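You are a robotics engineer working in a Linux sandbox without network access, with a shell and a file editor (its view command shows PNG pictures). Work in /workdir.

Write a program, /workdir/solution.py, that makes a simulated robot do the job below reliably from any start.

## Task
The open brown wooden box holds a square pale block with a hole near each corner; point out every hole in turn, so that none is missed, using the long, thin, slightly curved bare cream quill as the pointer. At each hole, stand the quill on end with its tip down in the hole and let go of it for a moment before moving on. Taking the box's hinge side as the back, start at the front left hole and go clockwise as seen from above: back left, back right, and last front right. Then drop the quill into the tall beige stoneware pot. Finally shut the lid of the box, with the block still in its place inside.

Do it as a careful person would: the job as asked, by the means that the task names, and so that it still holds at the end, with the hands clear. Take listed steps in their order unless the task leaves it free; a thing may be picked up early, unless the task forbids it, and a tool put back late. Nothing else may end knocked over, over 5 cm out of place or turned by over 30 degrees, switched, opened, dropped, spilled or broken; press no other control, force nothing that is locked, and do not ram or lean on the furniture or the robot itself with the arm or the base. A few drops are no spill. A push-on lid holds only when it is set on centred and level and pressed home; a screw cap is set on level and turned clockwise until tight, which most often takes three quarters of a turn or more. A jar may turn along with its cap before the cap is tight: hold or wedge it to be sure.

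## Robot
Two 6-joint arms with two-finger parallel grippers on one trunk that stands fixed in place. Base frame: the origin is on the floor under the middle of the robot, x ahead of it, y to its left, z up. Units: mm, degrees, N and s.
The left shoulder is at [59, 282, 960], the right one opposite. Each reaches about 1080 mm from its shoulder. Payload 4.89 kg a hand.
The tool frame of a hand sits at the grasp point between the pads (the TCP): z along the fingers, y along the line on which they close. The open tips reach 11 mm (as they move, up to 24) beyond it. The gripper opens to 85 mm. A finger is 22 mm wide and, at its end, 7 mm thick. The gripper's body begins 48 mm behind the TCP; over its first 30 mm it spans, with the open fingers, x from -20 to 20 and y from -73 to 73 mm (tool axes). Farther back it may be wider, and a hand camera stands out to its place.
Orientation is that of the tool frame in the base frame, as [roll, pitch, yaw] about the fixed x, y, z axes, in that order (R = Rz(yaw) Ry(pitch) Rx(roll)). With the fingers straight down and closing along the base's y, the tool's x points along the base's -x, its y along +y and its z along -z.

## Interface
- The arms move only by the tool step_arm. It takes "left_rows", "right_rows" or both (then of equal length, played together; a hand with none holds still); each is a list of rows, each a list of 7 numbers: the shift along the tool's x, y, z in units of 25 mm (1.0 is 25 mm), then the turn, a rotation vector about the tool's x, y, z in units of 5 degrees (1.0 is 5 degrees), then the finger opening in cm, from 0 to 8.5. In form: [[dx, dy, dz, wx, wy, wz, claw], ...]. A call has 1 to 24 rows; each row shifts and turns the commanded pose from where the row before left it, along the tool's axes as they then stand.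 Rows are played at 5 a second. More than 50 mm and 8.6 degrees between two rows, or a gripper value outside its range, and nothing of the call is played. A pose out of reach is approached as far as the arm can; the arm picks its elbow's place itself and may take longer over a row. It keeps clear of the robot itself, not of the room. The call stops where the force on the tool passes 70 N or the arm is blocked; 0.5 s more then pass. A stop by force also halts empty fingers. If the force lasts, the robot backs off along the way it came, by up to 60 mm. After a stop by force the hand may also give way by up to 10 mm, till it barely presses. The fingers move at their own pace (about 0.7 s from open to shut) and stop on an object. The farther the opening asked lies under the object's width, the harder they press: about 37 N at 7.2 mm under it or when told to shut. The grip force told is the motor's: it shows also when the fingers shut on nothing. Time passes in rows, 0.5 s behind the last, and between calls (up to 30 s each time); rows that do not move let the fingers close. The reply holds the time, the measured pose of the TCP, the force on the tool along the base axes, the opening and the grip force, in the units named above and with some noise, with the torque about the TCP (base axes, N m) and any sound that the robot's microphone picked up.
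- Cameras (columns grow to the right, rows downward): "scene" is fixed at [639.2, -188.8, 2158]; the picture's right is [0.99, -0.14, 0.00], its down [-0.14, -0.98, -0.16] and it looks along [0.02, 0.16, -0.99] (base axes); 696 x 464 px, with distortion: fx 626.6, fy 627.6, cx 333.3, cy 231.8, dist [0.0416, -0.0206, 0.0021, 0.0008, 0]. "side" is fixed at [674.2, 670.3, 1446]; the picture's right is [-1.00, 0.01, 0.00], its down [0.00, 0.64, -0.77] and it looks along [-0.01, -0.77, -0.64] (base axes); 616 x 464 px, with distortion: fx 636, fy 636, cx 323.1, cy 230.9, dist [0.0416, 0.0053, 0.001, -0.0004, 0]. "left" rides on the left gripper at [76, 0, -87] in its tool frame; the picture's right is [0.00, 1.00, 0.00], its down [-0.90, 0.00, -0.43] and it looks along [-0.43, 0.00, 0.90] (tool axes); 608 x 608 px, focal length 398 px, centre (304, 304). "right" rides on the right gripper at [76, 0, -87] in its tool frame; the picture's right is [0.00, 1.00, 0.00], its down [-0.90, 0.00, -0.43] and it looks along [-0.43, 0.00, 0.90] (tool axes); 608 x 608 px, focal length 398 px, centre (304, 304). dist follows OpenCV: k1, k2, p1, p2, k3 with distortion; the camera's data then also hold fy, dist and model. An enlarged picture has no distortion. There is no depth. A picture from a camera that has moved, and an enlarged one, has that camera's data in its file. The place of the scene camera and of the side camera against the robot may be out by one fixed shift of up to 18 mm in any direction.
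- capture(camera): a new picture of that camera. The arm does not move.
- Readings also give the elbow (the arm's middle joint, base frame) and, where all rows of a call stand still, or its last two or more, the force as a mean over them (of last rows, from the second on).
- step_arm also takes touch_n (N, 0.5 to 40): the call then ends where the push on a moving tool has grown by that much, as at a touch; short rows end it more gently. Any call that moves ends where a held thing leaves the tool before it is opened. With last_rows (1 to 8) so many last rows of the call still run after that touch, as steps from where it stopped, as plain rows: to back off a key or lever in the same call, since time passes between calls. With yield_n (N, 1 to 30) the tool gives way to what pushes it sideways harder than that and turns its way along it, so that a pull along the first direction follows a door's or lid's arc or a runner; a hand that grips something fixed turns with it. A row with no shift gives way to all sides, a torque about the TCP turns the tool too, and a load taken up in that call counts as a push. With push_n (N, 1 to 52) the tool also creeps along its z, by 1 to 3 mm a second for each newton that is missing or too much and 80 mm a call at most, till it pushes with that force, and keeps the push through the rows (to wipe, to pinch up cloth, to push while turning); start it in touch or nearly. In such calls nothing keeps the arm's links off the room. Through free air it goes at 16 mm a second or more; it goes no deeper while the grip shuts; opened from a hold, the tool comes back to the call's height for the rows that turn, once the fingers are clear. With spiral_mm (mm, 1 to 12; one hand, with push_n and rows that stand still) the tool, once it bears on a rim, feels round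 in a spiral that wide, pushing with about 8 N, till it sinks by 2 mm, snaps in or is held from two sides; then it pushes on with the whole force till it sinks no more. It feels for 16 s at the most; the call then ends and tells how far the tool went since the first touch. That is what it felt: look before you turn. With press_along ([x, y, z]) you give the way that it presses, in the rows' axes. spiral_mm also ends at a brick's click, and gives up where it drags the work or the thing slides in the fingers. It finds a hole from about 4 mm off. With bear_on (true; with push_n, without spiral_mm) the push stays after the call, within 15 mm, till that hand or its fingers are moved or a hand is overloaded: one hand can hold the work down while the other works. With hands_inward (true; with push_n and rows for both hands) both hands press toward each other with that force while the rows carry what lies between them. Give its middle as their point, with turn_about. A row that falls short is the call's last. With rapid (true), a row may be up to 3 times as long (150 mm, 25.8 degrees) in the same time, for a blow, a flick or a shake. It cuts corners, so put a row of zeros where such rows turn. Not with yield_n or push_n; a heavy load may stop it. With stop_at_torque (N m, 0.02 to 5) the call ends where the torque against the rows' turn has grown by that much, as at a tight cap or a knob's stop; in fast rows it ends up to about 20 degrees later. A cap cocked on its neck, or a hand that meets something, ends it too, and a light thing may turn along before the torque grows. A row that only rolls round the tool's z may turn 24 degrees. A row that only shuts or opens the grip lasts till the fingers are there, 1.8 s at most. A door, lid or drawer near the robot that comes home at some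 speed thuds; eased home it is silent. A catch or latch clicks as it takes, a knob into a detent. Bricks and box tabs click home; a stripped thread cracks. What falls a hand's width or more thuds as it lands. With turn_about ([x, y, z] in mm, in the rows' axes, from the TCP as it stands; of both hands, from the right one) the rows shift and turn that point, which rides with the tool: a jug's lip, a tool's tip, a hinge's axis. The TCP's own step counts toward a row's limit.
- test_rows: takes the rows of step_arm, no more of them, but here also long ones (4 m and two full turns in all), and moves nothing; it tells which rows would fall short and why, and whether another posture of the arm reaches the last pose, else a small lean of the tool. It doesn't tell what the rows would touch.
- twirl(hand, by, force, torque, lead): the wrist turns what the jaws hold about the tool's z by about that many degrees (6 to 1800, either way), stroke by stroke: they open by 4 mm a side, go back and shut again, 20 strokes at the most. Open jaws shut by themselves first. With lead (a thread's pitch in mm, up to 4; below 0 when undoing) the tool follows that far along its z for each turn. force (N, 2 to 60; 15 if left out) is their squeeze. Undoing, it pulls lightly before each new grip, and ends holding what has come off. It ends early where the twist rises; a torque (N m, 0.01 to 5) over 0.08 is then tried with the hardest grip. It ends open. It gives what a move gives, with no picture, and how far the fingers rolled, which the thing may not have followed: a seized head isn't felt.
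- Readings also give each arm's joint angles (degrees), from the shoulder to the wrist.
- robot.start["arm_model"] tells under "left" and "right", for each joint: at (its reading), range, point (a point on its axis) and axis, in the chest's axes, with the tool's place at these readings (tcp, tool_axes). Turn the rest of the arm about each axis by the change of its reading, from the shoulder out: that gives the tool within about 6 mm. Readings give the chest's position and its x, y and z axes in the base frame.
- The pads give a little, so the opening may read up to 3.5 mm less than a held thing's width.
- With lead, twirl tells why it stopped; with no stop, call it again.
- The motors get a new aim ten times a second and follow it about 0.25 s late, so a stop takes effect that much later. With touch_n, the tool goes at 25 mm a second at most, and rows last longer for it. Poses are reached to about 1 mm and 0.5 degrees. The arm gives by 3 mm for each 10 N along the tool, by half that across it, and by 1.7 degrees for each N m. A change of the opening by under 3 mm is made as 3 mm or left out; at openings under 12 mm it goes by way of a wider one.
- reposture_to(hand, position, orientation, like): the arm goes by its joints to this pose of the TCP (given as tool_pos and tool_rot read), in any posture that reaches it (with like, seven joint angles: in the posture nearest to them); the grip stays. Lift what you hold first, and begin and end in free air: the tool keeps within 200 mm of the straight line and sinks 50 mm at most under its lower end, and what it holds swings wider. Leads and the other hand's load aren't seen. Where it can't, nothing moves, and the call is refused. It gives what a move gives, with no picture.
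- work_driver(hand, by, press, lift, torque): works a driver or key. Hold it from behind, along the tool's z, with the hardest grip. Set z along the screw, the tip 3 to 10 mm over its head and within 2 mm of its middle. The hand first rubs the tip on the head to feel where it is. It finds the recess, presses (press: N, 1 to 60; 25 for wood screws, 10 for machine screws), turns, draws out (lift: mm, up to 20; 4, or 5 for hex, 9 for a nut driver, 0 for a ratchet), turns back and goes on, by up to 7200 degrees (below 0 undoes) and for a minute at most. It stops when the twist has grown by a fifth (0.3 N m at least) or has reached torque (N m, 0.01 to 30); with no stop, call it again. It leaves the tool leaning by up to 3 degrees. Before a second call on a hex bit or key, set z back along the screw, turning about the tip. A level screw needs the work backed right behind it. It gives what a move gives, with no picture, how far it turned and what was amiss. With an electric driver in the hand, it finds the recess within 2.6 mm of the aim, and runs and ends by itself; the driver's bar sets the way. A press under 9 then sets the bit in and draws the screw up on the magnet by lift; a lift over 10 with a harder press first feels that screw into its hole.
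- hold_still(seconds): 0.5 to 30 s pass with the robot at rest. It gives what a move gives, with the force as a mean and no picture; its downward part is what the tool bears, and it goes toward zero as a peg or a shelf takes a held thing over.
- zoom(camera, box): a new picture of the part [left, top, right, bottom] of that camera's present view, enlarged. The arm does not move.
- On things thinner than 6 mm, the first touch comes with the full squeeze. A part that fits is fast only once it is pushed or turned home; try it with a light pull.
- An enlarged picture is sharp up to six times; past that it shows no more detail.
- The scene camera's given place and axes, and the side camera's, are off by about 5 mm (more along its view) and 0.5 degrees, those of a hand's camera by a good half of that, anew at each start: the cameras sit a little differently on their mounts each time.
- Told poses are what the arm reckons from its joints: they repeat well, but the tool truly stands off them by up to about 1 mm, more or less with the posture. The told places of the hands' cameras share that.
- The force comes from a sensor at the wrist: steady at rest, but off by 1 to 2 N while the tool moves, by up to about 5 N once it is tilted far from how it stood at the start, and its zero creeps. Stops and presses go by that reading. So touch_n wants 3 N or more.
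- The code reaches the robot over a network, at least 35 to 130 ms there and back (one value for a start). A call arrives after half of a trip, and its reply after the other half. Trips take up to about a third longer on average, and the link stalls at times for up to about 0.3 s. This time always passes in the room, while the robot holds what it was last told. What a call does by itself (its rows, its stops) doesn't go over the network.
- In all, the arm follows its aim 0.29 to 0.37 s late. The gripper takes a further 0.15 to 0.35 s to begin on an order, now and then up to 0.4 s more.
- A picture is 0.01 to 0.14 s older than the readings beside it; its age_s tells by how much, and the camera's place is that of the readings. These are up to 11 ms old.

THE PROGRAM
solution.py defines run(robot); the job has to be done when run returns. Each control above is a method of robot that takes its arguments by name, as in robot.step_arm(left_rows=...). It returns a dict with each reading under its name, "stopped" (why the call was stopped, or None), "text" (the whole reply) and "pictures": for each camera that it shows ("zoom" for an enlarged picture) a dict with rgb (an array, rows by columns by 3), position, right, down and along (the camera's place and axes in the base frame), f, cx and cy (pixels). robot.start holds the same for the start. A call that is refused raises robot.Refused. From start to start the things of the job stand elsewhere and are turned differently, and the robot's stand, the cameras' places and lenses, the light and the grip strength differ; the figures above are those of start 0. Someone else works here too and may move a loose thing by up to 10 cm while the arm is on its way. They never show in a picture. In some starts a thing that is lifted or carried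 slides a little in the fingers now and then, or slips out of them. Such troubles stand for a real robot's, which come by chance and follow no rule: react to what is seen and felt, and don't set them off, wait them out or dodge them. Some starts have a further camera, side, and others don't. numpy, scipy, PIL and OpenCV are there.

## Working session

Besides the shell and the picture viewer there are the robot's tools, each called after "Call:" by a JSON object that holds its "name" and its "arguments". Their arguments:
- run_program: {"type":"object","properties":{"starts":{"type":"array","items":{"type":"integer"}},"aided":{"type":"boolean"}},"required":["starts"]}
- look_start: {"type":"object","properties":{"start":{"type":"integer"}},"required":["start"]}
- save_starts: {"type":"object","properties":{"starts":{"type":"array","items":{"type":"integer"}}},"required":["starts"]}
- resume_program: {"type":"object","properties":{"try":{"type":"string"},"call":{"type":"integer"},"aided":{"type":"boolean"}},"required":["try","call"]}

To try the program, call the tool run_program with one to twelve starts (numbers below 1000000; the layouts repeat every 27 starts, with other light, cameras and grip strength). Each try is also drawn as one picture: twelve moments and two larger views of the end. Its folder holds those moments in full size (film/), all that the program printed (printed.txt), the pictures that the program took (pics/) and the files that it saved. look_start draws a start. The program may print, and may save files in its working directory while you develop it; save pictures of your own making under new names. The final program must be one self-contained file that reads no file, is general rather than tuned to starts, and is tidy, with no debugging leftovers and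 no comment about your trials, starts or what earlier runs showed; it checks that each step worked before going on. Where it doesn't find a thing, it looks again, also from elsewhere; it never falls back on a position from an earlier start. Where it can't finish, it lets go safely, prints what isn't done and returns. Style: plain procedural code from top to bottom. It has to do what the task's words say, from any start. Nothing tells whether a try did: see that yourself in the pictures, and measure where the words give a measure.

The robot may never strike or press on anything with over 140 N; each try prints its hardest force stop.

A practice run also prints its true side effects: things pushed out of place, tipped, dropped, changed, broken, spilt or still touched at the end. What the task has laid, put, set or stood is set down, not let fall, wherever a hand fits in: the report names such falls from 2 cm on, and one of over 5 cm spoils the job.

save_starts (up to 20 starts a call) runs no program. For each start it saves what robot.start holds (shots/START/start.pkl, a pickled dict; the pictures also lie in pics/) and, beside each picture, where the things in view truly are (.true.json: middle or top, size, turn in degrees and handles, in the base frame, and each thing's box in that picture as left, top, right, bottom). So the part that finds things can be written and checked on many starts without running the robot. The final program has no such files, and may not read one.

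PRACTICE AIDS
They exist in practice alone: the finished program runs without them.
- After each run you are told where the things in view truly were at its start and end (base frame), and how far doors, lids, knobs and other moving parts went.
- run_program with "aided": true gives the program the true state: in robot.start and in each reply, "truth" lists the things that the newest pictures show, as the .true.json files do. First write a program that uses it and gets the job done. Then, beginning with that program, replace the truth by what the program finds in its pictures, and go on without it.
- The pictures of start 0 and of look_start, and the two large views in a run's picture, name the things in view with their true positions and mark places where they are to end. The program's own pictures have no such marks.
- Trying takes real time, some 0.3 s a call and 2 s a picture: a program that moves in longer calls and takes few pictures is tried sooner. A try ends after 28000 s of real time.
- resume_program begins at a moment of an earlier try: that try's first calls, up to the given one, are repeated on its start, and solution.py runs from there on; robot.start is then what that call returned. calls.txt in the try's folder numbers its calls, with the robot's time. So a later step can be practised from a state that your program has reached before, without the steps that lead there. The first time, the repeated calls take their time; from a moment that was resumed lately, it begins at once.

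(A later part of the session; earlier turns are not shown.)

```bash
cd /workdir; cat dev/p2_cam.py dev/p3_block.py
```

```text
# ---------------------------------------------------------------- cameras

def view_of(picture, camera):
    if camera in HANDS:
        told = compose(pose_of(camera), (LENS, LENS_AXES))
    else:
        told = np.array(picture["position"], float), axes(picture["along"], np.array(picture["right"], float))
    dist = picture.get("dist")
    arms = np.vstack([arm_balls(hand, joints_of(hand), S.opening[hand])[0] for hand in HANDS])
    return SimpleNamespace(rgb=np.asarray(picture["rgb"]), camera=camera, told=told, arms=arms,
                           dist=None if dist is None else np.array(dist),
                           focal=np.array([picture["f"], picture.get("fy") or picture["f"]]),
                           centre=np.array([picture["cx"], picture["cy"]]))


def lens_frame(view, mount=None):
    """The camera's pose with the error of its mount taken out."""
    mount = S.mount[view.camera] if mount is None else mount
    return compose(view.told, (mount[:3], turn(mount[3:])))


def project(view, points, frame=None):
    seen = local(frame or lens_frame(view), points)
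    flat = seen[..., :2] / np.maximum(seen[..., 2:], 1)
    if view.dist is not None:
        k1, k2, p1, p2, k3 = view.dist
        x, y = np.clip(flat[..., 0], -1.2, 1.2), np.clip(flat[..., 1], -1.2, 1.2)
        r = x * x + y * y
        gain = 1 + r * (k1 + r * (k2 + r * k3))
        flat = np.stack([x * gain + 2 * p1 * x * y + p2 * (r + 2 * x * x),
                         y * gain + 2 * p2 * x * y + p1 * (r + 2 * y * y)], -1)
    return flat * view.focal + view.centre - 0.5


def sample(image, pixels):
    pixels = pixels.astype(np.float32)
    return cv2.remap(image, pixels[..., 0], pixels[..., 1], cv2.INTER_LINEAR, borderValue=(np.nan,) * 4)


def smoothed(view, point, grain):
    """The picture with details finer than the grain (mm at that point) blurred away."""
    sigma = grain * view.focal[0] / norm(point - view.told[0])
    return cv2.GaussianBlur(view.rgb.astype(np.float32), (0, 0), max(sigma, 0.3))


def paleness(image):
    """High on cream, low on brown wood, and nearly blind to the wood's grain."""
    shade = np.log(image + 6)
    return shade[..., 1] - 0.8 * shade[..., 0]


def top_view(view, frame, half, step):
    """The picture redrawn on the frame's plane, with rows along its x, and the place of each pixel."""
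    x, y = (np.arange(-h, h + step / 2, step) for h in half)
    grid = place(frame, np.stack(np.meshgrid(x, y, [0.0], indexing="ij"), -1)[:, :, 0])
    return sample(smoothed(view, frame[0], 0.45 * step), project(view, grid)), grid


def footprint(view, height):
    """The middle and half size of the part of the bench that the view shows at the height."""
    x, y = np.meshgrid(np.arange(450, 1101, 25.0), np.arange(-700, 701, 25.0))
    points = np.column_stack([x.ravel(), y.ravel(), np.full(x.size, height)])
    pixels = project(view, points)
    points = points[np.all((pixels > 0) & (pixels < view.rgb.shape[1::-1]), 1)]
    if len(points) == 0:
        return (np.array([750.0, 0, height]), np.eye(3)), np.array([100.0, 100.0])
    return ((points.min(0) + points.max(0)) / 2, np.eye(3)), np.ptp(points, axis=0)[:2] / 2 + 25


def moved(image, shift):
    """At each pixel, the value found the given rows and columns farther on."""
    matrix = np.float32([[1, 0, shift[1]], [0, 1, shift[0]]])
    return cv2.warpAffine(image, matrix, image.shape[1::-1], flags=cv2.WARP_INVERSE_MAP | cv2.INTER_LINEAR,
                          borderMode=cv2.BORDER_REPLICATE)


def compass(count):
    angles = np.arange(count) * 2 * np.pi / count
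    return np.column_stack([np.cos(angles), np.sin(angles)])


def peaks(score, count, apart, least):
    score, found = np.nan_to_num(score, nan=-9.0), []
    while len(found) < count and score.max() > least:
        i, j = np.unravel_index(score.argmax(), score.shape)
        found.append((i, j))
        score[max(i - apart, 0):i + apart + 1, max(j - apart, 0):j + apart + 1] = -9
    return found


def look(camera):
    S.views[camera] = view_of(S.robot.capture(camera=camera)["pictures"][camera], camera)
    return S.views[camera]


def look_closely(camera, points, margin):
    """An enlarged picture of the points, with a margin in mm around them."""
    whole = S.views[camera]
    if camera in HANDS:
        whole = SimpleNamespace(**{**vars(whole), "told": compose(pose_of(camera), (LENS, LENS_AXES))})
    points = np.atleast_2d(points)
    pixels = project(whole, points)
    border = margin * whole.focal[0] / norm(points - whole.told[0]).min()
    size = np.array(whole.rgb.shape[1::-1], float)
    share = np.clip(((np.ptp(pixels, axis=0) + 2 * border) / size).max(), 1 / 6, 1)
    if share > 0.9:
        return look(camera)
    corner = np.clip((pixels.min(0) + pixels.max(0) - share * size) / 2, 0, size * (1 - share))
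    box = [int(v) for v in (*corner, *(corner + share * size))]
    return view_of(S.robot.zoom(camera=camera, box=box)["pictures"]["zoom"], camera)


def viewing_pose(hand, eye, target, roll=0.0, others=None):
    """A free pose with the camera at the eye and the target in its picture, rolled about as asked; else None.

    With no roll the camera is on the robot's side of the fingers; 90 puts it on the arm's outer side.
    """
    arm = S.arms[hand]
    inward = unit((arm.base - eye) * [1, 1, 0])
    for more, lean in sorted(itertools.product(range(-165, 181, 15), (0, 12, 24)), key=lambda c: abs(c[0]) + 2 * c[1]):
        aimed = axes(target - eye, -turn(arm.sign * (roll + more) * UP) @ inward)[:, [1, 0, 2]] * [-1, 1, 1]
        aimed = turn(lean * np.cross(UP, inward)) @ aimed
        pose = compose((eye, aimed), inverse((LENS, LENS_AXES)))
        seen = local((eye, aimed), target)
        if seen[1] < 0.06 * seen[2] and is_free(hand, pose, S.opening[hand], (60, 30, 25, 30), others):
            return pose
    return None


def begin(robot):
    vars(S).clear()
    start = robot.start
    S.robot, S.reading = robot, start
    S.arms = {hand: read_arm(start, hand) for hand in HANDS}
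    S.opening = {hand: 85.0 for hand in HANDS}
    S.home = {hand: (S.arms[hand].base + [440, 60 * S.arms[hand].sign, 140], turn([0, 180, 0])) for hand in HANDS}
    S.views = {camera: view_of(picture, camera) for camera, picture in start["pictures"].items()}
    S.mount = {camera: np.zeros(6) for camera in S.views}
    S.table, S.lid = BENCH_HEIGHT, 92.0
    S.box = S.block = S.pot = S.standing = S.hole = S.worker = S.holder = S.grasp = None
    S.sightings, S.bench, S.lost = [], [], None
    S.doubtful = S.unsure = False
    S.bias = {hand: 0.0 for hand in HANDS}


# ---------------------------------------------------------------- the block and its holes

def round_openings(view, frame, half, radius, step):
    """Centres of the dark round openings of that radius in the frame's plane, the clearest first."""
    image, grid = top_view(view, frame, half, step)
    grey = cv2.GaussianBlur(np.nan_to_num(image.mean(2)) + 8, (0, 0), 1.0)
    shade, size = np.log(grey), radius / step
    rises = [moved(shade, u * (size + 3.2)) - moved(shade, u * (size - 3.2)) for u in compass(16)]
    score = np.tanh(np.sort(rises, 0)[2:10] / 0.4).mean(0)
    centres, rays, radii = [], compass(48), size + np.arange(-5.2, 5.2, 0.2)
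    for i, j in peaks(cv2.GaussianBlur(score, (0, 0), 1.0), 8, 16, 0.12):
        spokes = np.array([i, j])[:, None, None] + rays.T[:, :, None] * radii
        edge = radii[np.gradient(ndimage.map_coordinates(grey, spokes, mode="nearest"), axis=1).argmax(1)]
        fit = optimize.least_squares(lambda c: rays @ c[:2] + c[2] - edge, [0, 0, size], loss="cauchy", f_scale=0.4)
        RAW.append((grid[i, j], score[i, j], np.median(np.abs(fit.fun)), fit.x[2] * step))
        if np.median(np.abs(fit.fun)) < 0.42 and abs(fit.x[2] / size - 1) < 0.1:
            centres.append(grid[i, j] + frame[1][:, :2] @ fit.x[:2] * step)
    return np.reshape(centres, (-1, 3))


def spot_block(view):
    """Likely frames of the block: places where four dark dots make a square of the right size."""
    image, grid = top_view(view, *footprint(view, S.table + BLOCK_TOP), 1.0)
    shade = cv2.GaussianBlur(np.log(image.mean(2) + 8), (0, 0), 1.0)
    dots = np.nan_to_num(np.min([moved(shade, 6 * u) for u in compass(8)], 0) - shade, nan=-1)
    dots = ndimage.maximum_filter(np.tanh(dots / 0.3), 3)
    spins = [turn(yaw * UP) for yaw in range(-45, 45, 3)]
    scores = np.array([np.sort([moved(dots, hole) for hole in HOLES @ spin.T], 0)[:2].mean(0) for spin in spins])
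    scores = ndimage.gaussian_filter(scores, 1, mode="nearest")
    RAW.extend((grid[i, j], scores[:, i, j].max()) for i, j in peaks(scores.max(0), 3, 40, 0.0))
    return [(grid[i, j], spins[scores[:, i, j].argmax()]) for i, j in peaks(scores.max(0), 2, 40, 0.35)]


def spot_pot(view):
    return round_openings(view, *footprint(view, S.table + POT_HEIGHT), POT_MOUTH, 1.25)


def sight_holes(view, doubt):
    """The holes seen in the view, as {number: place}, taking the block to be within the doubt (mm)."""
    spots, holes = round_openings(view, S.block, [26 + doubt] * 2, HOLE_RADIUS, 0.25), place(S.block, HOLES)
    best = {}
    for spot, hole in itertools.product(spots, holes):
        if norm(spot - hole) < doubt:
            gaps = norm(spots[:, None] - (holes + spot - hole))
            found = {k: spots[gaps[:, k].argmin()] for k in range(4) if gaps[:, k].min() < 1 + 0.1 * doubt}
            best = max(best, found, key=len)
    return best


def move_block(block):
    """Take the block, and the box with it, to be in this place."""
    S.box, S.block = compose(block, compose(inverse(S.block), S.box)), block


def adjust():
    """Fit the block's place and the errors of the hand cameras' mounts to all sightings of holes."""
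    def unpack(x):
        return (S.block[0] + x[:3], S.block[1] @ turn(x[3] * UP)), dict(zip(HANDS, x[4:].reshape(2, 6)))

    def misfit(x):
        block, mounts = unpack(x)
        parts = [x[4:] / np.tile([2.5, 2.5, 2.5, 0.3, 0.3, 0.3], 2)]
        for view, numbers, pixels, weight in S.sightings:
            scale = norm(block[0] - view.told[0]) / view.focal[0]
            seen = project(view, place(block, HOLES[numbers]), lens_frame(view, mounts[view.camera]))
            parts.append(((seen - pixels) * scale * weight / 0.4).ravel())
        return np.concatenate(parts + [[(block[0][2] - BENCH_HEIGHT - BLOCK_TOP) / 4]])

    fit = optimize.least_squares(misfit, np.r_[np.zeros(4), S.mount["left"], S.mount["right"]], loss="soft_l1", f_scale=2)
    block, mounts = unpack(fit.x)
    move_block(block)
    S.table = block[0][2] - BLOCK_TOP
    S.mount.update(mounts)


def follow_block(view):
    """Correct the block's place by the holes in the view: it lies loose and may have been nudged."""
    found = sight_holes(view, 8)
    if len(found) >= 2:
        model, seen = HOLES[list(found)], local(S.block, np.array(list(found.values())))
        a, b = model - model.mean(0), seen - seen.mean(0)
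        spin = turn(np.degrees(np.arctan2(np.cross(a, b)[:, 2].sum(), (a * b).sum())) * UP)
        S.block = compose(S.block, (seen.mean(0) - spin @ model.mean(0), spin))
    return len(found) >= 2


def outline_merit(view, image, corners):
    """How well the outline around these corners parts dark wood inside from paler things outside."""
    hull = cv2.convexHull(project(view, corners).astype(np.float32))[:, 0]
    sides, scale = np.roll(hull, -1, 0) - hull, view.focal[0] / norm(corners.mean(0) - view.told[0])
    points = hull[:, None] + np.linspace(0.04, 0.96, 20)[:, None] * sides[:, None]
    outward = 1.3 * scale * unit(sides[:, None, ::-1] * [1, -1] + 1e-6)
    step = np.nan_to_num(sample(image, points + outward) - sample(image, points - outward))
    return np.tanh(np.maximum(step, -0.2)).mean(1) @ norm(sides) / scale / 500


def measure_box(views, angles, quarters=(0,)):
    """Fit the box and the angle of its lid to the views; the hinge may lie so many quarter turns farther round."""
    images = [smoothed(view, S.block[0], 0.9) for view in views]
    images = [(view, paleness(image) / 0.12, np.log(image.mean(2) + 6) / 0.5) for view, image in zip(views, images)]
    cube = np.array(list(itertools.product((0, 1), repeat=3)))
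    mouth = [*BOX_WALL - BOX_HALF, BOX_HEIGHT - 1] + cube * [*2 * (BOX_HALF - BOX_WALL), 0]
    lid = [0.5 - LID_LENGTH, 0.5 - BOX_HALF[1], 0.5] + cube * [LID_LENGTH - 5, 2 * BOX_HALF[1] - 1, LID_THICKNESS - 1]

    def frame(state):
        return compose(S.box, (np.array([*state[:2], 0.0]), turn(state[2] * UP)))

    def merit(state):
        outlines = place(frame(state), mouth), place(lid_frame(state[3], frame(state)), lid)
        return np.mean([outline_merit(view, light, outlines[0]) * (state[3] > 45) + outline_merit(view, pale, outlines[1])
                        for view, pale, light in images])

    shifts = np.vstack([[0, 0], 3 * compass(6), 6 * compass(10)])
    states = [np.array([*shift, 90.0 * quarter, angle]) for quarter in quarters for angle in angles for shift in shifts]
    state = max(states, key=merit)
    for step in (2.0, 2.0, 1.0, 1.0, 0.5):
        state = max(state + step * np.array(list(itertools.product((0, -1, 1), repeat=4))) * [1, 1, 0.6, 1], key=merit)
    quality = merit(state)
    DBG('box', *views, state, quality)
    RAW.append([round(float(max(merit(s) for s in states if s[2] == 90 * q)), 2) for q in quarters])
    S.box, S.lid = frame(state), state[3]
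    return round(state[2] / 90), quality


def watching_pose(hand):
    """Where this hand's camera looks into the box from the side while the other hand works."""
    for aside, height in ((230, 280), (260, 300), (300, 330), (200, 330)):
        eye = place(S.block, [-50, -S.arms[hand].sign * aside, height])
        pose = viewing_pose(hand, eye, S.block[0] + 60 * UP, 70)
        if pose is not None:
            return pose
    return None


def close_pose(hand):
    """Where the camera sees the holes from as near, and with the hand turned, as it will be at work."""
    for heading, slant in itertools.product(sorted(range(-45, 46, 15), key=abs), (45, 55)):
        ahead = level(heading_of(S.box[1][:, 0]) + heading)
        orientation = axes(ahead * np.sin(np.radians(slant)) - UP * np.cos(np.radians(slant)), -UP)
        pose = place(S.block, [10, 0, 0]) - 112 * ahead + 135 * UP - orientation @ LENS, orientation
        if is_free(hand, pose, S.opening[hand], (15, 10, 0, 0)):
            return pose
    return None


def take_sighting(hand, pose, weight):
    """Look at the holes from the pose and learn from them; tells whether they were seen."""
    if pose is None:
        return False
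    travel(hand, pose)
    view = look_closely(hand, place(S.block, HOLES), 22)
    found = sight_holes(view, 18)
    DBG('cal', hand, view, found)
    if len(found) >= 2:
        S.sightings.append((view, list(found), project(view, np.array(list(found.values()))), weight))
        adjust()
    return len(found) >= 2


def overviews():
    """Pictures of the bench from above, taken from one place after another."""
    for hand, x, y, ahead, roll in LOOKOUTS:
        eye = np.array([x, y, S.table + 420])
        pose = viewing_pose(hand, eye, eye + [ahead, 0, -420], roll)
        if pose is not None and hand != S.holder:
            travel(hand, pose)
            DBG('over', look(hand))
            yield look(hand)


def find_block():
    """The block's frame, with x turned away from the robot."""
    before = S.block
    for view in overviews():
        for block in spot_block(view):
            S.block = block
            found = len(sight_holes(look_closely(view.camera, place(block, HOLES), 15), 6)) >= 3
            S.block = before
            if found:
                return block
    raise Trouble("the block with the holes isn't found")


def find_box():
    """Find the block, learn from its holes how the hand cameras are mounted, and measure the box around it."""
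    S.block = find_block()
    S.box, S.sightings, views = shifted(S.block, -BLOCK_TOP * UP), [], []
    for hand in HANDS:
        seen = 0
        for offset, roll in (((-70, 60, 340), 0), ((-60, 200, 300), -60), ((-40, 100, 300), 150)):
            eye = S.block[0] + np.array(offset) * [1, -S.arms[hand].sign, 1]
            if take_sighting(hand, viewing_pose(hand, eye, S.block[0] + 25 * UP, roll), 1):
                seen += 1
                views.append(look(hand))
        if seen < 2:
            raise Trouble("the %s camera doesn't see the holes" % hand)
    quarters, quality = measure_box(views, range(75, 106, 3), range(4))
    if quality < 0.6:
        raise Trouble("the open box isn't seen around the block")
    S.block = S.block[0], S.block[1] @ turn(90 * quarters * UP)
    S.sightings = [(view, (np.array(numbers) + quarters) % 4, pixels, weight) for view, numbers, pixels, weight in S.sightings]
    for hand in HANDS[::-1]:
        set_fingers(hand, PICK_OPENING)
        take_sighting(hand, close_pose(hand), 3)
        take_sighting(hand, watching_pose(hand), 3)
        set_fingers(hand, 85)
    DBG('block', S.block[0], heading_of(S.block[1][:, 0]), S.mount['left'], S.mount['right'])


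def post_watcher(watcher):
    """Put this hand's camera where it looks into the box from the side."""
    pose = watching_pose(watcher)
    if pose is None:
        raise Trouble("the %s camera can't be placed to watch" % watcher)
    set_fingers(watcher, 85)
    if norm(pose[0] - pose_of(watcher)[0]) > 15:
        travel(watcher, pose)


def check_box(watcher):
    """See that the box stands where it did; if it doesn't, find it again and tell so."""
    post_watcher(watcher)
    if follow_block(look_closely(watcher, place(S.block, HOLES), 22)):
        return
    DBG('noblock', look(watcher))
    before, (middle, spin) = S.block, find_block()
    quarters = round((heading_of(before[1][:, 0]) - heading_of(spin[:, 0])) / 90)
    move_block((middle, spin @ turn(90 * quarters * UP)))
    if S.standing is not None:
        S.standing = compose(S.block, compose(inverse(before), S.standing))
    post_watcher(watcher)
    if norm(S.block[0] - before[0]) > 6:
        raise Trouble("the box has been moved")


def follow_pot(view):
    """Correct the pot's place by its mouth in the view; tells whether it is seen near where it was."""
    found = round_openings(view, (np.array([*S.pot[:2], S.table + POT_HEIGHT]), np.eye(3)), [160, 160], POT_MOUTH, 1.25)
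    DBG('pot', view, found, S.pot)
    if len(found):
        S.pot = found[norm(found - S.pot).argmin()]
    return len(found) > 0


def pot_watching_pose(hand):
    """Where this hand's camera looks into the pot from its own side."""
    for aside, ahead, height in itertools.product((200, 280, 360, 440), (-40, -120, -200), (260, 330)):
        pose = viewing_pose(hand, S.pot + [ahead, -S.arms[hand].sign * aside, height], S.pot + 20 * UP, 70)
        if pose is not None:
            return pose
    return None


def find_pot():
    """Find the pot's mouth, and make sure of its height by seeing it from a second place."""
    for view in overviews():
        for mouth in spot_pot(view):
            S.pot, hand = mouth, view.camera
            eye = lens_frame(view)[0]
            for aside in (130, -130):
                pose = viewing_pose(hand, (eye + mouth) / 2 * [1, 1, 0] + [-90, aside, eye[2]], mouth, 0)
                if pose is not None:
                    travel(hand, pose)
                    if follow_pot(look(hand)) and norm(S.pot - mouth) < 6:
                        return
                    S.pot = mouth
            S.pot = None
    raise Trouble("the pot isn't found")
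```

```bash
cd /workdir; cat dev/p4_quillsee.py dev/p5_pick.py
```

```text
# ---------------------------------------------------------------- seeing the quill
#
# What is known of the quill is kept as marks (station, point, direction, doubt): the quill's middle line at that
# station lies level with the point along the direction, to within the doubt.

def hidden(view, points):
    """Which points the box, the pot, the block or a hand hide from the view."""
    eye = lens_frame(view)[0]
    rays, lengths = unit(eye - points), norm(eye - points)
    probes = points[:, None] + rays[:, None] * np.arange(2, 130, 3.0)[:, None]
    covered = (room_distance(probes.reshape(-1, 3)).reshape(len(points), -1) < 0.5).any(1)
    balls = view.arms[norm(view.arms[:, :3] - eye) > view.arms[:, 3] + 20]
    offsets = balls[None, :, :3] - points[:, None]
    nearest = np.clip((offsets * rays[:, None]).sum(2), 0, lengths[:, None])
    return covered | (norm(offsets - nearest[..., None] * rays[:, None]) < balls[:, 3]).any(1)


def trace(view, quill, spread, with_ends=True):
    """Look for the quill in the view, up to spread = (tip, bow, cut end, lengthwise) mm off its guessed pose."""
    step, eye, axis = 0.2, lens_frame(view)[0], quill[1][:, 0]
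    stations = np.arange(-spread[3] - 5, QUILL_LENGTH + spread[3] + 5, 0.5)
    points = place(quill, quill_line(stations))
    across = unit(np.cross(axis, points - eye))
    middle = int((1.3 * max(spread[0], spread[2]) + spread[1] + 5) / step)
    offsets = np.arange(-middle, middle + 1) * step
    image = paleness(smoothed(view, points[len(points) // 2], 0.2))
    sharp = sample(image, project(view, points[:, None] + offsets[:, None] * across[:, None]))
    strip = ndimage.convolve1d(sharp, np.full(7, 1 / 7), axis=0)

    # A bar has an edge on either side; one that is paler than its ground counts most.
    rise = np.nan_to_num(np.roll(strip, -3, 1) - np.roll(strip, 3, 1))
    radii = np.interp(stations, QUILL_X, np.maximum(QUILL_RADIUS, 1.4))
    rows, columns, reach = np.arange(len(stations))[:, None], np.arange(len(offsets)), np.round(radii / step).astype(int)[:, None]
    left, right = rise[rows, (columns - reach) % len(offsets)], -rise[rows, (columns + reach) % len(offsets)]
    bar = np.tanh(np.maximum(np.minimum(left, right), 0.4 * np.minimum(np.abs(left), np.abs(right))) / 0.04)

    share, bow = stations / QUILL_LENGTH, quill_line(stations)[:, 1] / max(QUILL_BOW)
    shapes = np.array(list(itertools.product(*(np.arange(-s, s + 0.01, d) for s, d in zip(spread, (0.5, 1.0, 0.5))))))
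    curves = np.round(shapes @ np.array([1 - share, bow, share])[:, ::6] / step).astype(int) + middle
    weight = ((stations > 0) & (stations < QUILL_LENGTH))[::6]
    best = shapes[(bar[rows[::6, 0], curves] @ weight).argmax()]
    curve = np.round(best @ [1 - share, bow, share] / step).astype(int) + middle

    # Each edge is then placed by itself.
    near = np.arange(-4, 5)
    edges = [(curve[:, None] + sign * reach + near)[rows[:, 0], np.abs(rise[rows, curve[:, None] + sign * reach + near]).argmax(1)]
             for sign in (-1, 1)]
    centres = points + across * ((offsets[edges[0]] + offsets[edges[1]]) / 2)[:, None]
    strength = bar[rows, curve[:, None] + np.arange(-2, 3)].max(1)
    in_view = np.isfinite(strip[rows[:, 0], curve]) & ~hidden(view, centres)

    # An end counts only where it shows against an even ground.
    ground = np.nan_to_num(np.mean([sharp[rows, curve[:, None] + sign * np.arange(14, 19)] for sign in (-1, 1)], (0, 2)))
    paler = np.nan_to_num(sharp[rows, curve[:, None] + np.arange(-3, 4)].mean(1) - ground)
    contrast, ends, slide = np.abs(paler), {}, 0.0
    for station, inward in ((QUILL_LENGTH, -1), (0.0, 1)) if with_ends else ():
        places = np.flatnonzero(np.abs(stations - station) <= spread[3])
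        inner, outer = (places[:, None] + sign * inward * np.arange(1, 9) for sign in (1, -1))
        drop = contrast[inner].mean(1) - contrast[outer].mean(1)
        even = np.abs(ground[inner].mean(1) - ground[outer].mean(1)) < 0.6 * drop
        last = [np.sum(strength[i::-inward][3:33] > 0.6) < 4 for i in places]
        drop *= even & last & in_view[inner].all(1) & in_view[outer].all(1)
        if drop.max() > 0.04:
            end = places[drop.argmax()]
            point = points[end] + across[end] * offsets[curve[end]]
            slant = abs(axis @ unit(point - eye))
            ends[station] = point + inward * axis * QUILL_RADIUS[0] * slant / np.sqrt(1.05 - slant ** 2)
            slide = (ends[station] - points[end]) @ axis + stations[end] - station

    on_quill = in_view & (stations - slide > 2) & (stations - slide < QUILL_LENGTH - 2)
    found = on_quill & (strength > 0.45)
    marks = [(stations[i] - slide, centres[i], unit(np.cross(axis, centres[i] - eye)), 0.35 / strength[i])
             for i in np.flatnonzero(found) if i % 4 == 0]
    marks += [(station, point, unit(np.cross(np.cross(axis, point - eye), point - eye)), 0.4) for station, point in ends.items()]
    return SimpleNamespace(marks=marks, ends=ends, seen=found.sum() / 2, open=on_quill.sum() / 2, stations=stations[found] - slide,
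                           widths=(edges[1] - edges[0])[found] * step, pale=(found & (paler > 0.08)).sum() / 2)


def ties(station, point, doubts, directions=np.eye(3)):
    return [(station, point, direction, doubt) for direction, doubt in zip(directions.T, doubts)]


def fit_quill(marks, guess):
    """The quill's pose that suits the marks best."""
    stations, points, directions, doubts = (np.array(column) for column in zip(*marks))
    share, arch = stations / QUILL_LENGTH, max(QUILL_BOW)
    blend = np.column_stack([1 - share, quill_line(stations)[:, 1] / arch, share])

    def misfit(x):
        tip, bow, end = x.reshape(3, 3)
        shape = [(norm(end - tip) - QUILL_LENGTH) / 0.5, (norm(bow) - arch) / 0.4, bow @ unit(end - tip) / 0.1]
        return np.r_[((blend @ x.reshape(3, 3) - points) * directions).sum(1) / doubts, shape]

    start = np.r_[guess[0], arch * guess[1][:, 1], place(guess, [QUILL_LENGTH, 0, 0])]
    rough = optimize.least_squares(misfit, start, loss="soft_l1").x
    tip, bow, end = optimize.least_squares(misfit, rough, loss="cauchy", f_scale=1.5).x.reshape(3, 3)
    return tip, axes(end - tip, bow)[:, [2, 0, 1]]


def measure_quill(views, guess, spread, known, with_ends=(True,) * 4):
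    """The quill's pose from the views and the marks known beforehand, and what each view showed of it."""
    loose = [mark for station in (0, 60, 120) for mark in ties(station, place(guess, quill_line(station)), [15] * 3)]
    quill = guess
    for reach in (spread, (2, 1, 2, max(spread[3] / 2, 3)), (1, 1, 1, 3)):
        traces = [trace(view, quill, reach, flag) for view, flag in zip(views, with_ends)]
        marks = [mark for t in traces if t.seen > 12 for mark in t.marks]
        quill = fit_quill(marks + known + loose, quill)
    return quill, traces


def spot_quill(view, frame, half):
    """Likely frames of the quill lying in the frame's plane: bare pale lines as long as it is, the clearest first."""
    image, grid = top_view(view, frame, half, 1.0)
    pale = cv2.GaussianBlur(paleness(image), (0, 0), 0.8)
    size = int(norm(pale.shape))
    headings, scores = np.arange(0, 180, 4), []
    for heading in headings:
        matrix = cv2.getRotationMatrix2D((pale.shape[1] / 2, pale.shape[0] / 2), -float(heading), 1)
        matrix[:, 2] += (size - np.array(pale.shape[::-1])) / 2
        strip = cv2.blur(np.nan_to_num(cv2.warpAffine(pale, matrix, (size, size), borderValue=np.nan), nan=2), (1, 7))
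        left, right, far_left, far_right = (np.roll(strip, n, 1) for n in (5, -5, 16, -16))
        ridge = np.tanh(np.maximum(strip - np.maximum(left, right) - 0.02, 0) / 0.07)
        vane = np.minimum(np.maximum(np.abs(left - far_left), np.abs(right - far_right)) + np.abs(left - right), 0.2) / 0.2
        body = cv2.blur(cv2.dilate(ridge * (1 - 0.4 * vane), np.ones((1, 5))), (3, 110))
        beyond = cv2.blur(cv2.dilate(ridge, np.ones((1, 7))), (3, 14))
        score = body - 0.3 * (np.roll(beyond, 72, 0) + np.roll(beyond, -72, 0))
        scores.append(cv2.warpAffine(score, matrix, pale.shape[::-1], flags=cv2.WARP_INVERSE_MAP | cv2.INTER_LINEAR))
    found = []
    for i, j in peaks(np.max(scores, 0), 4, 30, 0.45):
        spin = frame[1] @ turn(headings[np.argmax([score[i, j] for score in scores])] * UP)
        found.append((grid[i, j] - spin @ [QUILL_LENGTH / 2, 1.5, 0], spin))
        RAW.append((grid[i, j], np.max(scores, 0)[i, j]))
    return found


def reversed_quill(quill):
    return compose(quill, (np.array([QUILL_LENGTH, 0, 0]), turn([0, 180, 0])))


def on_bench():
    return [(station, (S.table + 1.9) * UP, UP, 0.3) for station in (0, 60, 120)]


def shape_error(seen, reverse=False):
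    """How far the widths that were seen are from the quill's, in mm."""
    stations = QUILL_LENGTH - seen.stations if reverse else seen.stations
    misfit = seen.widths - 2 * np.interp(stations, QUILL_X, QUILL_RADIUS)
    return np.abs(misfit - np.clip(np.median(misfit), -0.3, 0.3)).mean()


def identify_quill(view, guess):
    """The quill's pose if it is the quill that lies on the bench near the guess; else None."""
    quill, (seen,) = measure_quill([view], guess, (7, 5, 7, 12), on_bench())
    if seen.seen > 60 and shape_error(seen, True) < shape_error(seen):
        quill, (seen,) = measure_quill([view], reversed_quill(quill), (2, 1, 2, 6), on_bench())
    slack = [abs((point - place(quill, quill_line(station))) @ quill[1][:, 0]) for station, point in seen.ends.items()]
    DBG('ident', view, place(quill, [60, 1.5, 0]), heading_of(quill[1][:, 0]), seen.seen, seen.open, np.array(slack), seen.seen > 5 and round(shape_error(seen), 2))
    return quill if seen.seen > 95 and slack and max(slack) < 2 and shape_error(seen) < 0.1 + 0.08 * len(slack) else None


def pale_lines(view, point):
    """A picture that is near 1 on pale bars as wide as the quill would be at the point, and 0 elsewhere."""
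    pale = paleness(smoothed(view, point, 0.7))
    reach = 4.5 * view.focal[0] / norm(point - view.told[0])
    ridge = np.max([pale - np.maximum(moved(pale, u * reach), moved(pale, -u * reach)) for u in compass(12)[:6]], 0)
    return np.tanh(np.maximum(ridge - 0.02, 0) / 0.07).astype(np.float32)


def spot_fallen(views, middle):
    """Likely frames of the quill in any position around the middle: pale lines on which the views agree."""
    step, corner = 2.0, np.array([middle[0] - 150, middle[1] - 170, S.table + 2])
    grid = corner + step * np.indices((150, 170, 80)).transpose(1, 2, 3, 0).reshape(150 * 170, 80, 3)
    votes = [np.nan_to_num(sample(pale_lines(view, middle), project(view, grid))) for view in views]
    votes = np.sort(votes, 0)[:-1].mean(0).ravel()
    strong = np.argsort(-votes)[:20000]
    strong = strong[room_distance(grid.reshape(-1, 3)[strong]) > 0.5]
    volume = np.zeros(len(votes))
    volume[strong] = votes[strong]
    volume = ndimage.maximum_filter(volume.reshape(150, 170, 80), 2)
    a, b = grid.reshape(-1, 3)[np.random.default_rng(0).choice(strong[:3000], (2, 60000))]
    a, b = (ends[np.abs(norm(a - b) - 70) < 40][:15000] for ends in (a, b))
    lines = (a + b)[:, None] / 2 + unit(b - a)[:, None] * np.arange(-110, 111, step)[:, None]
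    along = ndimage.map_coordinates(volume, np.moveaxis((lines - corner) / step + 0.5, -1, 0), order=1)
    scores, found = ndimage.uniform_filter1d(along, int(QUILL_LENGTH / step), mode="constant"), []
    centres, best = lines[np.arange(len(lines)), scores.argmax(1)], scores.max(1)
    while len(found) < 5 and best.max() > 0.12:
        centre, axis = centres[best.argmax()], unit(b - a)[best.argmax()]
        RAW.append((centre, axis, best.max()))
        found.append((centre - axis * QUILL_LENGTH / 2, axes(axis, np.array([0.3, 0.2, 1]))[:, [2, 0, 1]]))
        best[(norm(np.cross(centres - centre, axis)) < 8) & (np.abs(unit(b - a) @ axis) > 0.95)] = 0
    return found


def identify_fallen(views, guess):
    """The quill's pose if it is the quill that the views show near the guess; else None."""
    quill, traces = measure_quill(views, guess, (6, 6, 6, 16), [])
    good = [t for t in traces if t.seen > 0.55 * t.open and t.pale > 25]
    if len(good) >= 2 and sum(shape_error(t, True) - shape_error(t) for t in good) < 0:
        quill, traces = measure_quill(views, reversed_quill(quill), (2, 1, 2, 8), [])
        good = [t for t in traces if t.seen > 0.55 * t.open and t.pale > 25]
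    points = quill_balls(quill)[:, :3]
    DBG('fallen', place(quill, [60, 1.5, 0]), quill[1][:, 0], [(float(t.seen), float(t.open), float(t.pale), list(t.ends), t.seen > 5 and round(float(shape_error(t)), 2)) for t in traces], room_distance(points).min(), points[:, 2].min() - S.table)
    resting = -3 < min(room_distance(points).min(), points[:, 2].min() - S.table) < 8
    return quill if len(good) >= 3 and resting and np.median([shape_error(t) for t in good]) < 0.35 else None


# ---------------------------------------------------------------- taking the quill

def held_quill():
    return compose(pose_of(S.holder), S.grasp)


def upright_pose(grasp, tip, heading):
    """The tool's pose that holds the quill on end with its tip at the point, the fingers pointing at the heading."""
    orientation = axes(UP, level(heading)) @ axes(tangent(grasp, 20), UP).T
    return tip - orientation @ grasp[0], orientation


def hole_heading(hand, grasp, number):
    """The heading at which the hand can best stand the quill in the hole, or None."""
    hole, best = place(S.block, HOLES[number]), (3.0, None)
    straight = heading_of(S.box[1][:, 0])
    for heading in straight + np.arange(-60, 61, 5):
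        joints = [solve_arm(hand, upright_pose(grasp, hole + height * UP, heading)) for height in (-HOLE_DEPTH, HOVER)]
        if all(q is not None for q in joints):
            balls = arm_balls(hand, joints[0], GRIP_OPENING)[0]
            room = min((room_distance(balls[:, :3]) - balls[:, 3]).min(), (balls[:, 2] - balls[:, 3]).min() - S.table - 15)
            merit = min(room, 12) + 0.1 * min(joints[0][2], joints[1][2], 45) - 0.03 * abs(heading - straight)
            if room > 2 and merit > best[0]:
                best = merit, heading
    return best[1]


def pot_entry(hand, grasp):
    """The heading at which the hand gets the upright quill deepest into the pot, and the tip's place then; or None."""
    straight = heading_of(S.pot - S.arms[hand].base)
    for height, heading in itertools.product(range(12, 75, 4), straight + np.array([0, 20, -20, 40, -40, 60, -60, 80, -80])):
        tip = np.array([*S.pot[:2], S.table + height])
        poses = [upright_pose(grasp, tip + rise * UP, heading) for rise in (0, 50, POT_HEIGHT + 35 - height)]
        if all(is_free(hand, pose, PICK_OPENING, (40, 7, 0, -99)) for pose in poses):
            return heading, tip
    return None


def suits(hand, grasp, goal):
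    """Whether the hand, so holding the quill, can take it to the goal: a hole's number or "pot"."""
    if grasp[0][0] < 55:
        return False
    return (pot_entry(hand, grasp) if goal == "pot" else hole_heading(hand, grasp, goal)) is not None


def lying_pose(quill, station, lean, swerve):
    """The tool's pose that pinches the lying quill at the station, and the quill's pose in the fingers then.

    The fingers lean towards the tip; with a swerve near 180 the hand is turned round.
    """
    point = place(quill, quill_line(station)) * [1, 1, 0] + S.table * UP
    ahead = unit(turn(swerve * UP) @ -tangent(quill, station) * [1, 1, 0])
    orientation = axes(ahead * np.sin(np.radians(lean)) - UP * np.cos(np.radians(lean)), ahead)
    pose = point - orientation @ [-FINGER_HALF * np.sign(lean), 0, FINGER_END], orientation
    spin = turn(((swerve + 90) % 180 - 90) * UP)
    return pose, compose(inverse(pose), (point + spin @ (quill[0] - point), spin @ quill[1]))


def gets_down_to(hand, pose):
    return all(is_free(hand, shifted(pose, rise * UP), PICK_OPENING, (-5, 4, 0, -99)) for rise in (0, 80, 40))


def working_grip(quill, goal, swerves=(0, 6, -6, 12, -12)):
    """A hand and a grip near the cut end, leaning so that the fingers will slope down over the box's rim; or None."""
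    hands = sorted(HANDS, key=lambda hand: norm(S.arms[hand].base - (S.pot if goal == "pot" else S.block[0])))
    for swerve, lean, hand in itertools.product(swerves, (20, 15, 26), hands):
        pose, grasp = lying_pose(quill, GRIP_STATION, lean, swerve)
        if gets_down_to(hand, pose) and suits(hand, grasp, goal):
            return hand, (GRIP_STATION, lean, swerve)
    return None


def any_grip(quill):
    """A hand and a grip that will do to carry the quill to a handier place."""
    for off, lean, station, about, hand in itertools.product((0, 10, -10), (0, 12, -12, 25, -25), (60, 80, 40, 100, 20), (0, 180), HANDS):
        if gets_down_to(hand, lying_pose(quill, station, lean, about + off)[0]):
            return hand, (station, lean, about + off)
    raise Trouble("no hand can get at the quill")


def quill_in(view, frame, half):
    """The quill's pose if it lies on that part of the bench in the camera's present view; else None."""
    for guess in spot_quill(view, frame, half):
        quill = identify_quill(look_closely(view.camera, place(guess, quill_line([0, QUILL_LENGTH])), 22), guess)
        if quill is not None:
            return quill
    return None


def find_quill():
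    """The pose of the quill, which lies on the bench unless it has fallen into the box or onto it."""
    at_box = S.lost is not None and norm((S.lost - S.block[0])[:2]) < 120
    quill = find_fallen(S.block[0]) if at_box else None
    for view in overviews() if quill is None else ():
        quill = quill_in(view, *footprint(view, S.table + 2))
        if quill is not None:
            break
    if quill is None and not at_box:
        quill = find_fallen(S.block[0])
    if quill is None:
        raise Trouble("the quill isn't found")
    return quill


def find_fallen(middle):
    views = []
    for hand, offset, roll in (("left", (-130, 50, 300), 0), ("left", (-40, 190, 300), 70),
                               ("right", (-10, -40, 340), -60), ("right", (-40, -190, 300), 70)):
        pose = viewing_pose(hand, middle + offset, middle + 30 * UP, roll)
        if pose is not None:
            set_fingers(hand, 85)
            travel(hand, pose)
            views.append(look_closely(hand, middle + 30 * UP, 125))
            follow_block(views[-1])
    DBG('search', *views)
    found = (identify_fallen(views, guess) for guess in spot_fallen(views, middle))
    return next((quill for quill in found if quill is not None), None)


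def follow_quill(hand, quill, spread):
    """The lying quill measured anew from above it; None if it no longer lies there."""
    view = look_closely(hand, place(quill, quill_line([0, QUILL_LENGTH])), 14)
    quill, (seen,) = measure_quill([view], quill, (spread, 2, spread, 6), on_bench() + [(0, quill[0], quill[1][:, 0], 3)])
    DBG('lying', view, place(quill, [60, 1.5, 0]), heading_of(quill[1][:, 0]), seen.seen, seen.open, list(seen.ends))
    return quill if seen.seen > max(0.8 * seen.open, 45) and seen.ends else None


def approach_quill(quill, goal):
    """Bring a hand just above the lying quill, looking again on the way down since it may be moved."""
    for _ in range(4):
        hand, grip = working_grip(quill, goal) or any_grip(quill)
        DBG('grip', hand, grip)
        set_fingers(hand, PICK_OPENING)
        for height, spread in ((80, 6), (14, 3)):
            pose = lying_pose(quill, *grip)[0]
            travel(hand, shifted(pose, height * UP))
            last, quill = quill, follow_quill(hand, quill, spread)
            if quill is None:
                break
        else:
            return hand, *lying_pose(quill, *grip)
        travel(hand, raised(hand, pose, 170))
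        quill = quill_in(look(hand), (place(last, [60, 0, 0]), np.eye(3)), [190, 190])
        if quill is None:
            break
    raise Trouble("the quill is no longer where it was seen")


def touch_down(hand, pose):
    """Lower the finger tips till they rest on the bench."""
    glide(hand, shifted(pose, 5 * UP), step=10, rest=2)
    glide(hand, shifted(pose, -4 * UP), step=1, rest=0, touch_n=3)


def pinch(hand, grasp, way_back):
    """Shut the fingers on the quill; if they miss it, draw them back."""
    opening = S.opening[hand]
    set_fingers(hand, 1)
    play(hand, [], rest=3)
    if not holds(hand):
        set_fingers(hand, opening)
        glide(hand, shifted(pose_of(hand), way_back), step=10, rest=3)
        raise Trouble("the fingers missed the quill")
    say(hand, 'pinched')
    S.holder, S.grasp, S.standing, S.lost = hand, grasp, None, None


def pick_lying(quill, goal):
    hand, pose, grasp = approach_quill(quill, goal)
    S.bench += list(quill_balls(compose(pose, grasp))[:, 0])
    touch_down(hand, pose)
    play(hand, [shifted(pose_of(hand), -1.2 * UP)], rest=0)
    pinch(hand, grasp, 60 * UP)
    play(hand, line(pose_of(hand), shifted(pose, 15 * UP), 5) + line(shifted(pose, 15 * UP), shifted(pose, 70 * UP), 20))


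def fallen_grip(quill):
    """The hand and pose with the most room to take the quill where it has come to rest."""
    best = 0.0, None
    for station, slant, roll, flip in itertools.product(range(12, 109, 8), (90, 75, 105, 60, 120), range(0, 360, 20), (1, -1)):
        along = tangent(quill, station)
        inward = turn(roll * along) @ axes(along, np.array([0.1, 0, -1]))[:, 0]
        orientation = axes(inward * np.sin(np.radians(slant)) - along * np.cos(np.radians(slant)), -flip * along)
        if orientation[2, 2] > -0.25:
            continue
        pose = place(quill, quill_line(station)) - (FINGER_END - 4) * orientation[:, 2], orientation
        balls = hand_balls(PICK_OPENING)
        points = place(pose, balls[:, :3])
        room = (np.minimum(room_distance(points), points[:, 2] - S.table) - balls[:, 3]).min()
        merit = min(room + 3, 11) - 0.04 * abs(slant - 90) - 2 * (1 + orientation[2, 2]) - 0.02 * abs(station - 60)
        for hand in HANDS:
            if merit > best[0] and all(is_free(hand, shifted(pose, shift), PICK_OPENING, (-3, -3, 0, -99))
                                       for shift in (0, -20 * orientation[:, 2], -50 * orientation[:, 2], 90 * UP)):
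                best = merit, (hand, pose)
    if best[1] is None:
        raise Trouble("no hand can get at the fallen quill")
    DBG('fgrip', best[0], best[1][0], best[1][1][0] - S.block[0], best[1][1][1][:, 2], best[1][1][1][:, 0])
    return best[1]


def pick_fallen(quill):
    hand, pose = fallen_grip(quill)
    back, axis = -50 * pose[1][:, 2], quill[1][:, 0]
    set_fingers(hand, PICK_OPENING)
    S.standing = quill
    travel(hand, shifted(pose, back))
    S.standing = None
    glide(hand, shifted(pose, back / 4), step=8, rest=2)
    glide(hand, shifted(pose, -back / 15), step=2, rest=0, touch_n=3)
    say(hand, 'reached', pose_of(hand)[0] - pose[0])
    pinch(hand, compose(inverse(pose_of(hand)), quill), back)
    tool = pose_of(hand)
    out = shifted(tool, 16 * (axis * np.sign(axis[2]) if abs(axis[2]) > 0.85 else UP))
    play(hand, line(tool, out, 4) + line(out, shifted(tool, 90 * UP), 12))


def pick_up(goal):
    quill = find_quill()
    if place(quill, quill_line([0, QUILL_LENGTH]))[:, 2].max() < S.table + 6:
        pick_lying(quill, goal)
    else:
        pick_fallen(quill)


def laying_pose(middle, heading):
    """The tool's pose that holds the quill level over the point, with the finger tips on the bench."""
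    orientation = axes(level(heading), UP) @ axes(S.grasp[1][:, 0], -UP).T
    position = middle - orientation @ place(S.grasp, [60, 0, 0])
    position[2] = S.table - min(orientation[2] @ [x, 0, FINGER_END] for x in (-FINGER_HALF, FINGER_HALF))
    return position, orientation


def handy_place(hand, goal):
    """The tool's pose that lays the held quill on free bench between the things, where a working grip takes it."""
    edges = [*S.bench, S.box[0][0] - BOX_HALF[0], S.box[0][0] + BOX_HALF[0]]
    near, far = min(*edges, S.pot[0] - POT_RADIUS), max(edges)
    now = place(held_quill(), [60, 0, 0]) * [1, 1, 0] + (S.table + 2) * UP
    choices = itertools.product(range(-180, 181, 30), range(-300, 301, 30), range(-180, 180, 20))
    for x, y, spin in sorted(choices, key=lambda c: np.hypot(c[0], c[1]) + 0.5 * abs(c[2])):
        middle, heading = now + [x, y, 0], heading_of(held_quill()[1][:, 0]) + spin
        lying = [(middle + off * level(0) - 60 * level(heading + off), turn((heading + off) * UP)) for off in (0, 9, -9)]
        points = quill_balls(lying[0])[:, :3]
        if near < points[:, 0].min() and points[:, 0].max() < far and room_distance(points).min() > 30:
            pose = laying_pose(middle, heading)
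            if gets_down_to(hand, pose) and (goal is None or all(working_grip(quill, goal, (0,)) for quill in lying)):
                return pose
    raise Trouble("there is no free place to lay the quill")


def lay_down(goal):
    hand = S.holder
    pose = handy_place(hand, goal)
    travel(hand, shifted(pose, 50 * UP))
    touch_down(hand, pose)
    say(hand, 'laid', pose_of(hand)[0] - pose[0], place(held_quill(), [60, 0, 0]))
    S.holder = None
    set_fingers(hand, PICK_OPENING)
    glide(hand, shifted(pose, 60 * UP), step=15)


def standing_grips(quill, hands):
    """Ways (hand, pose, grasp) to take the standing quill near its top, with the fingers sloping down."""
    point, along = place(quill, quill_line(GRIP_STATION)), tangent(quill, GRIP_STATION)
    straight = heading_of(S.box[1][:, 0])
    for hand, slant, heading in itertools.product(hands, (50, 60, 70, 80), sorted(range(-60, 61, 10), key=abs)):
        forward = axes(along, level(straight + heading))[:, 0]
        orientation = axes(forward * np.sin(np.radians(slant)) - along * np.cos(np.radians(slant)), -along)
        pose = point - GRIP_DEPTH * orientation[:, 2], orientation
        if all(is_free(hand, shifted(pose, shift), GRIP_OPENING, (15, 4, 0, -99))
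               for shift in (0, -40 * orientation[:, 2], HOVER * UP)):
            yield hand, pose, compose(inverse(pose), quill)
```

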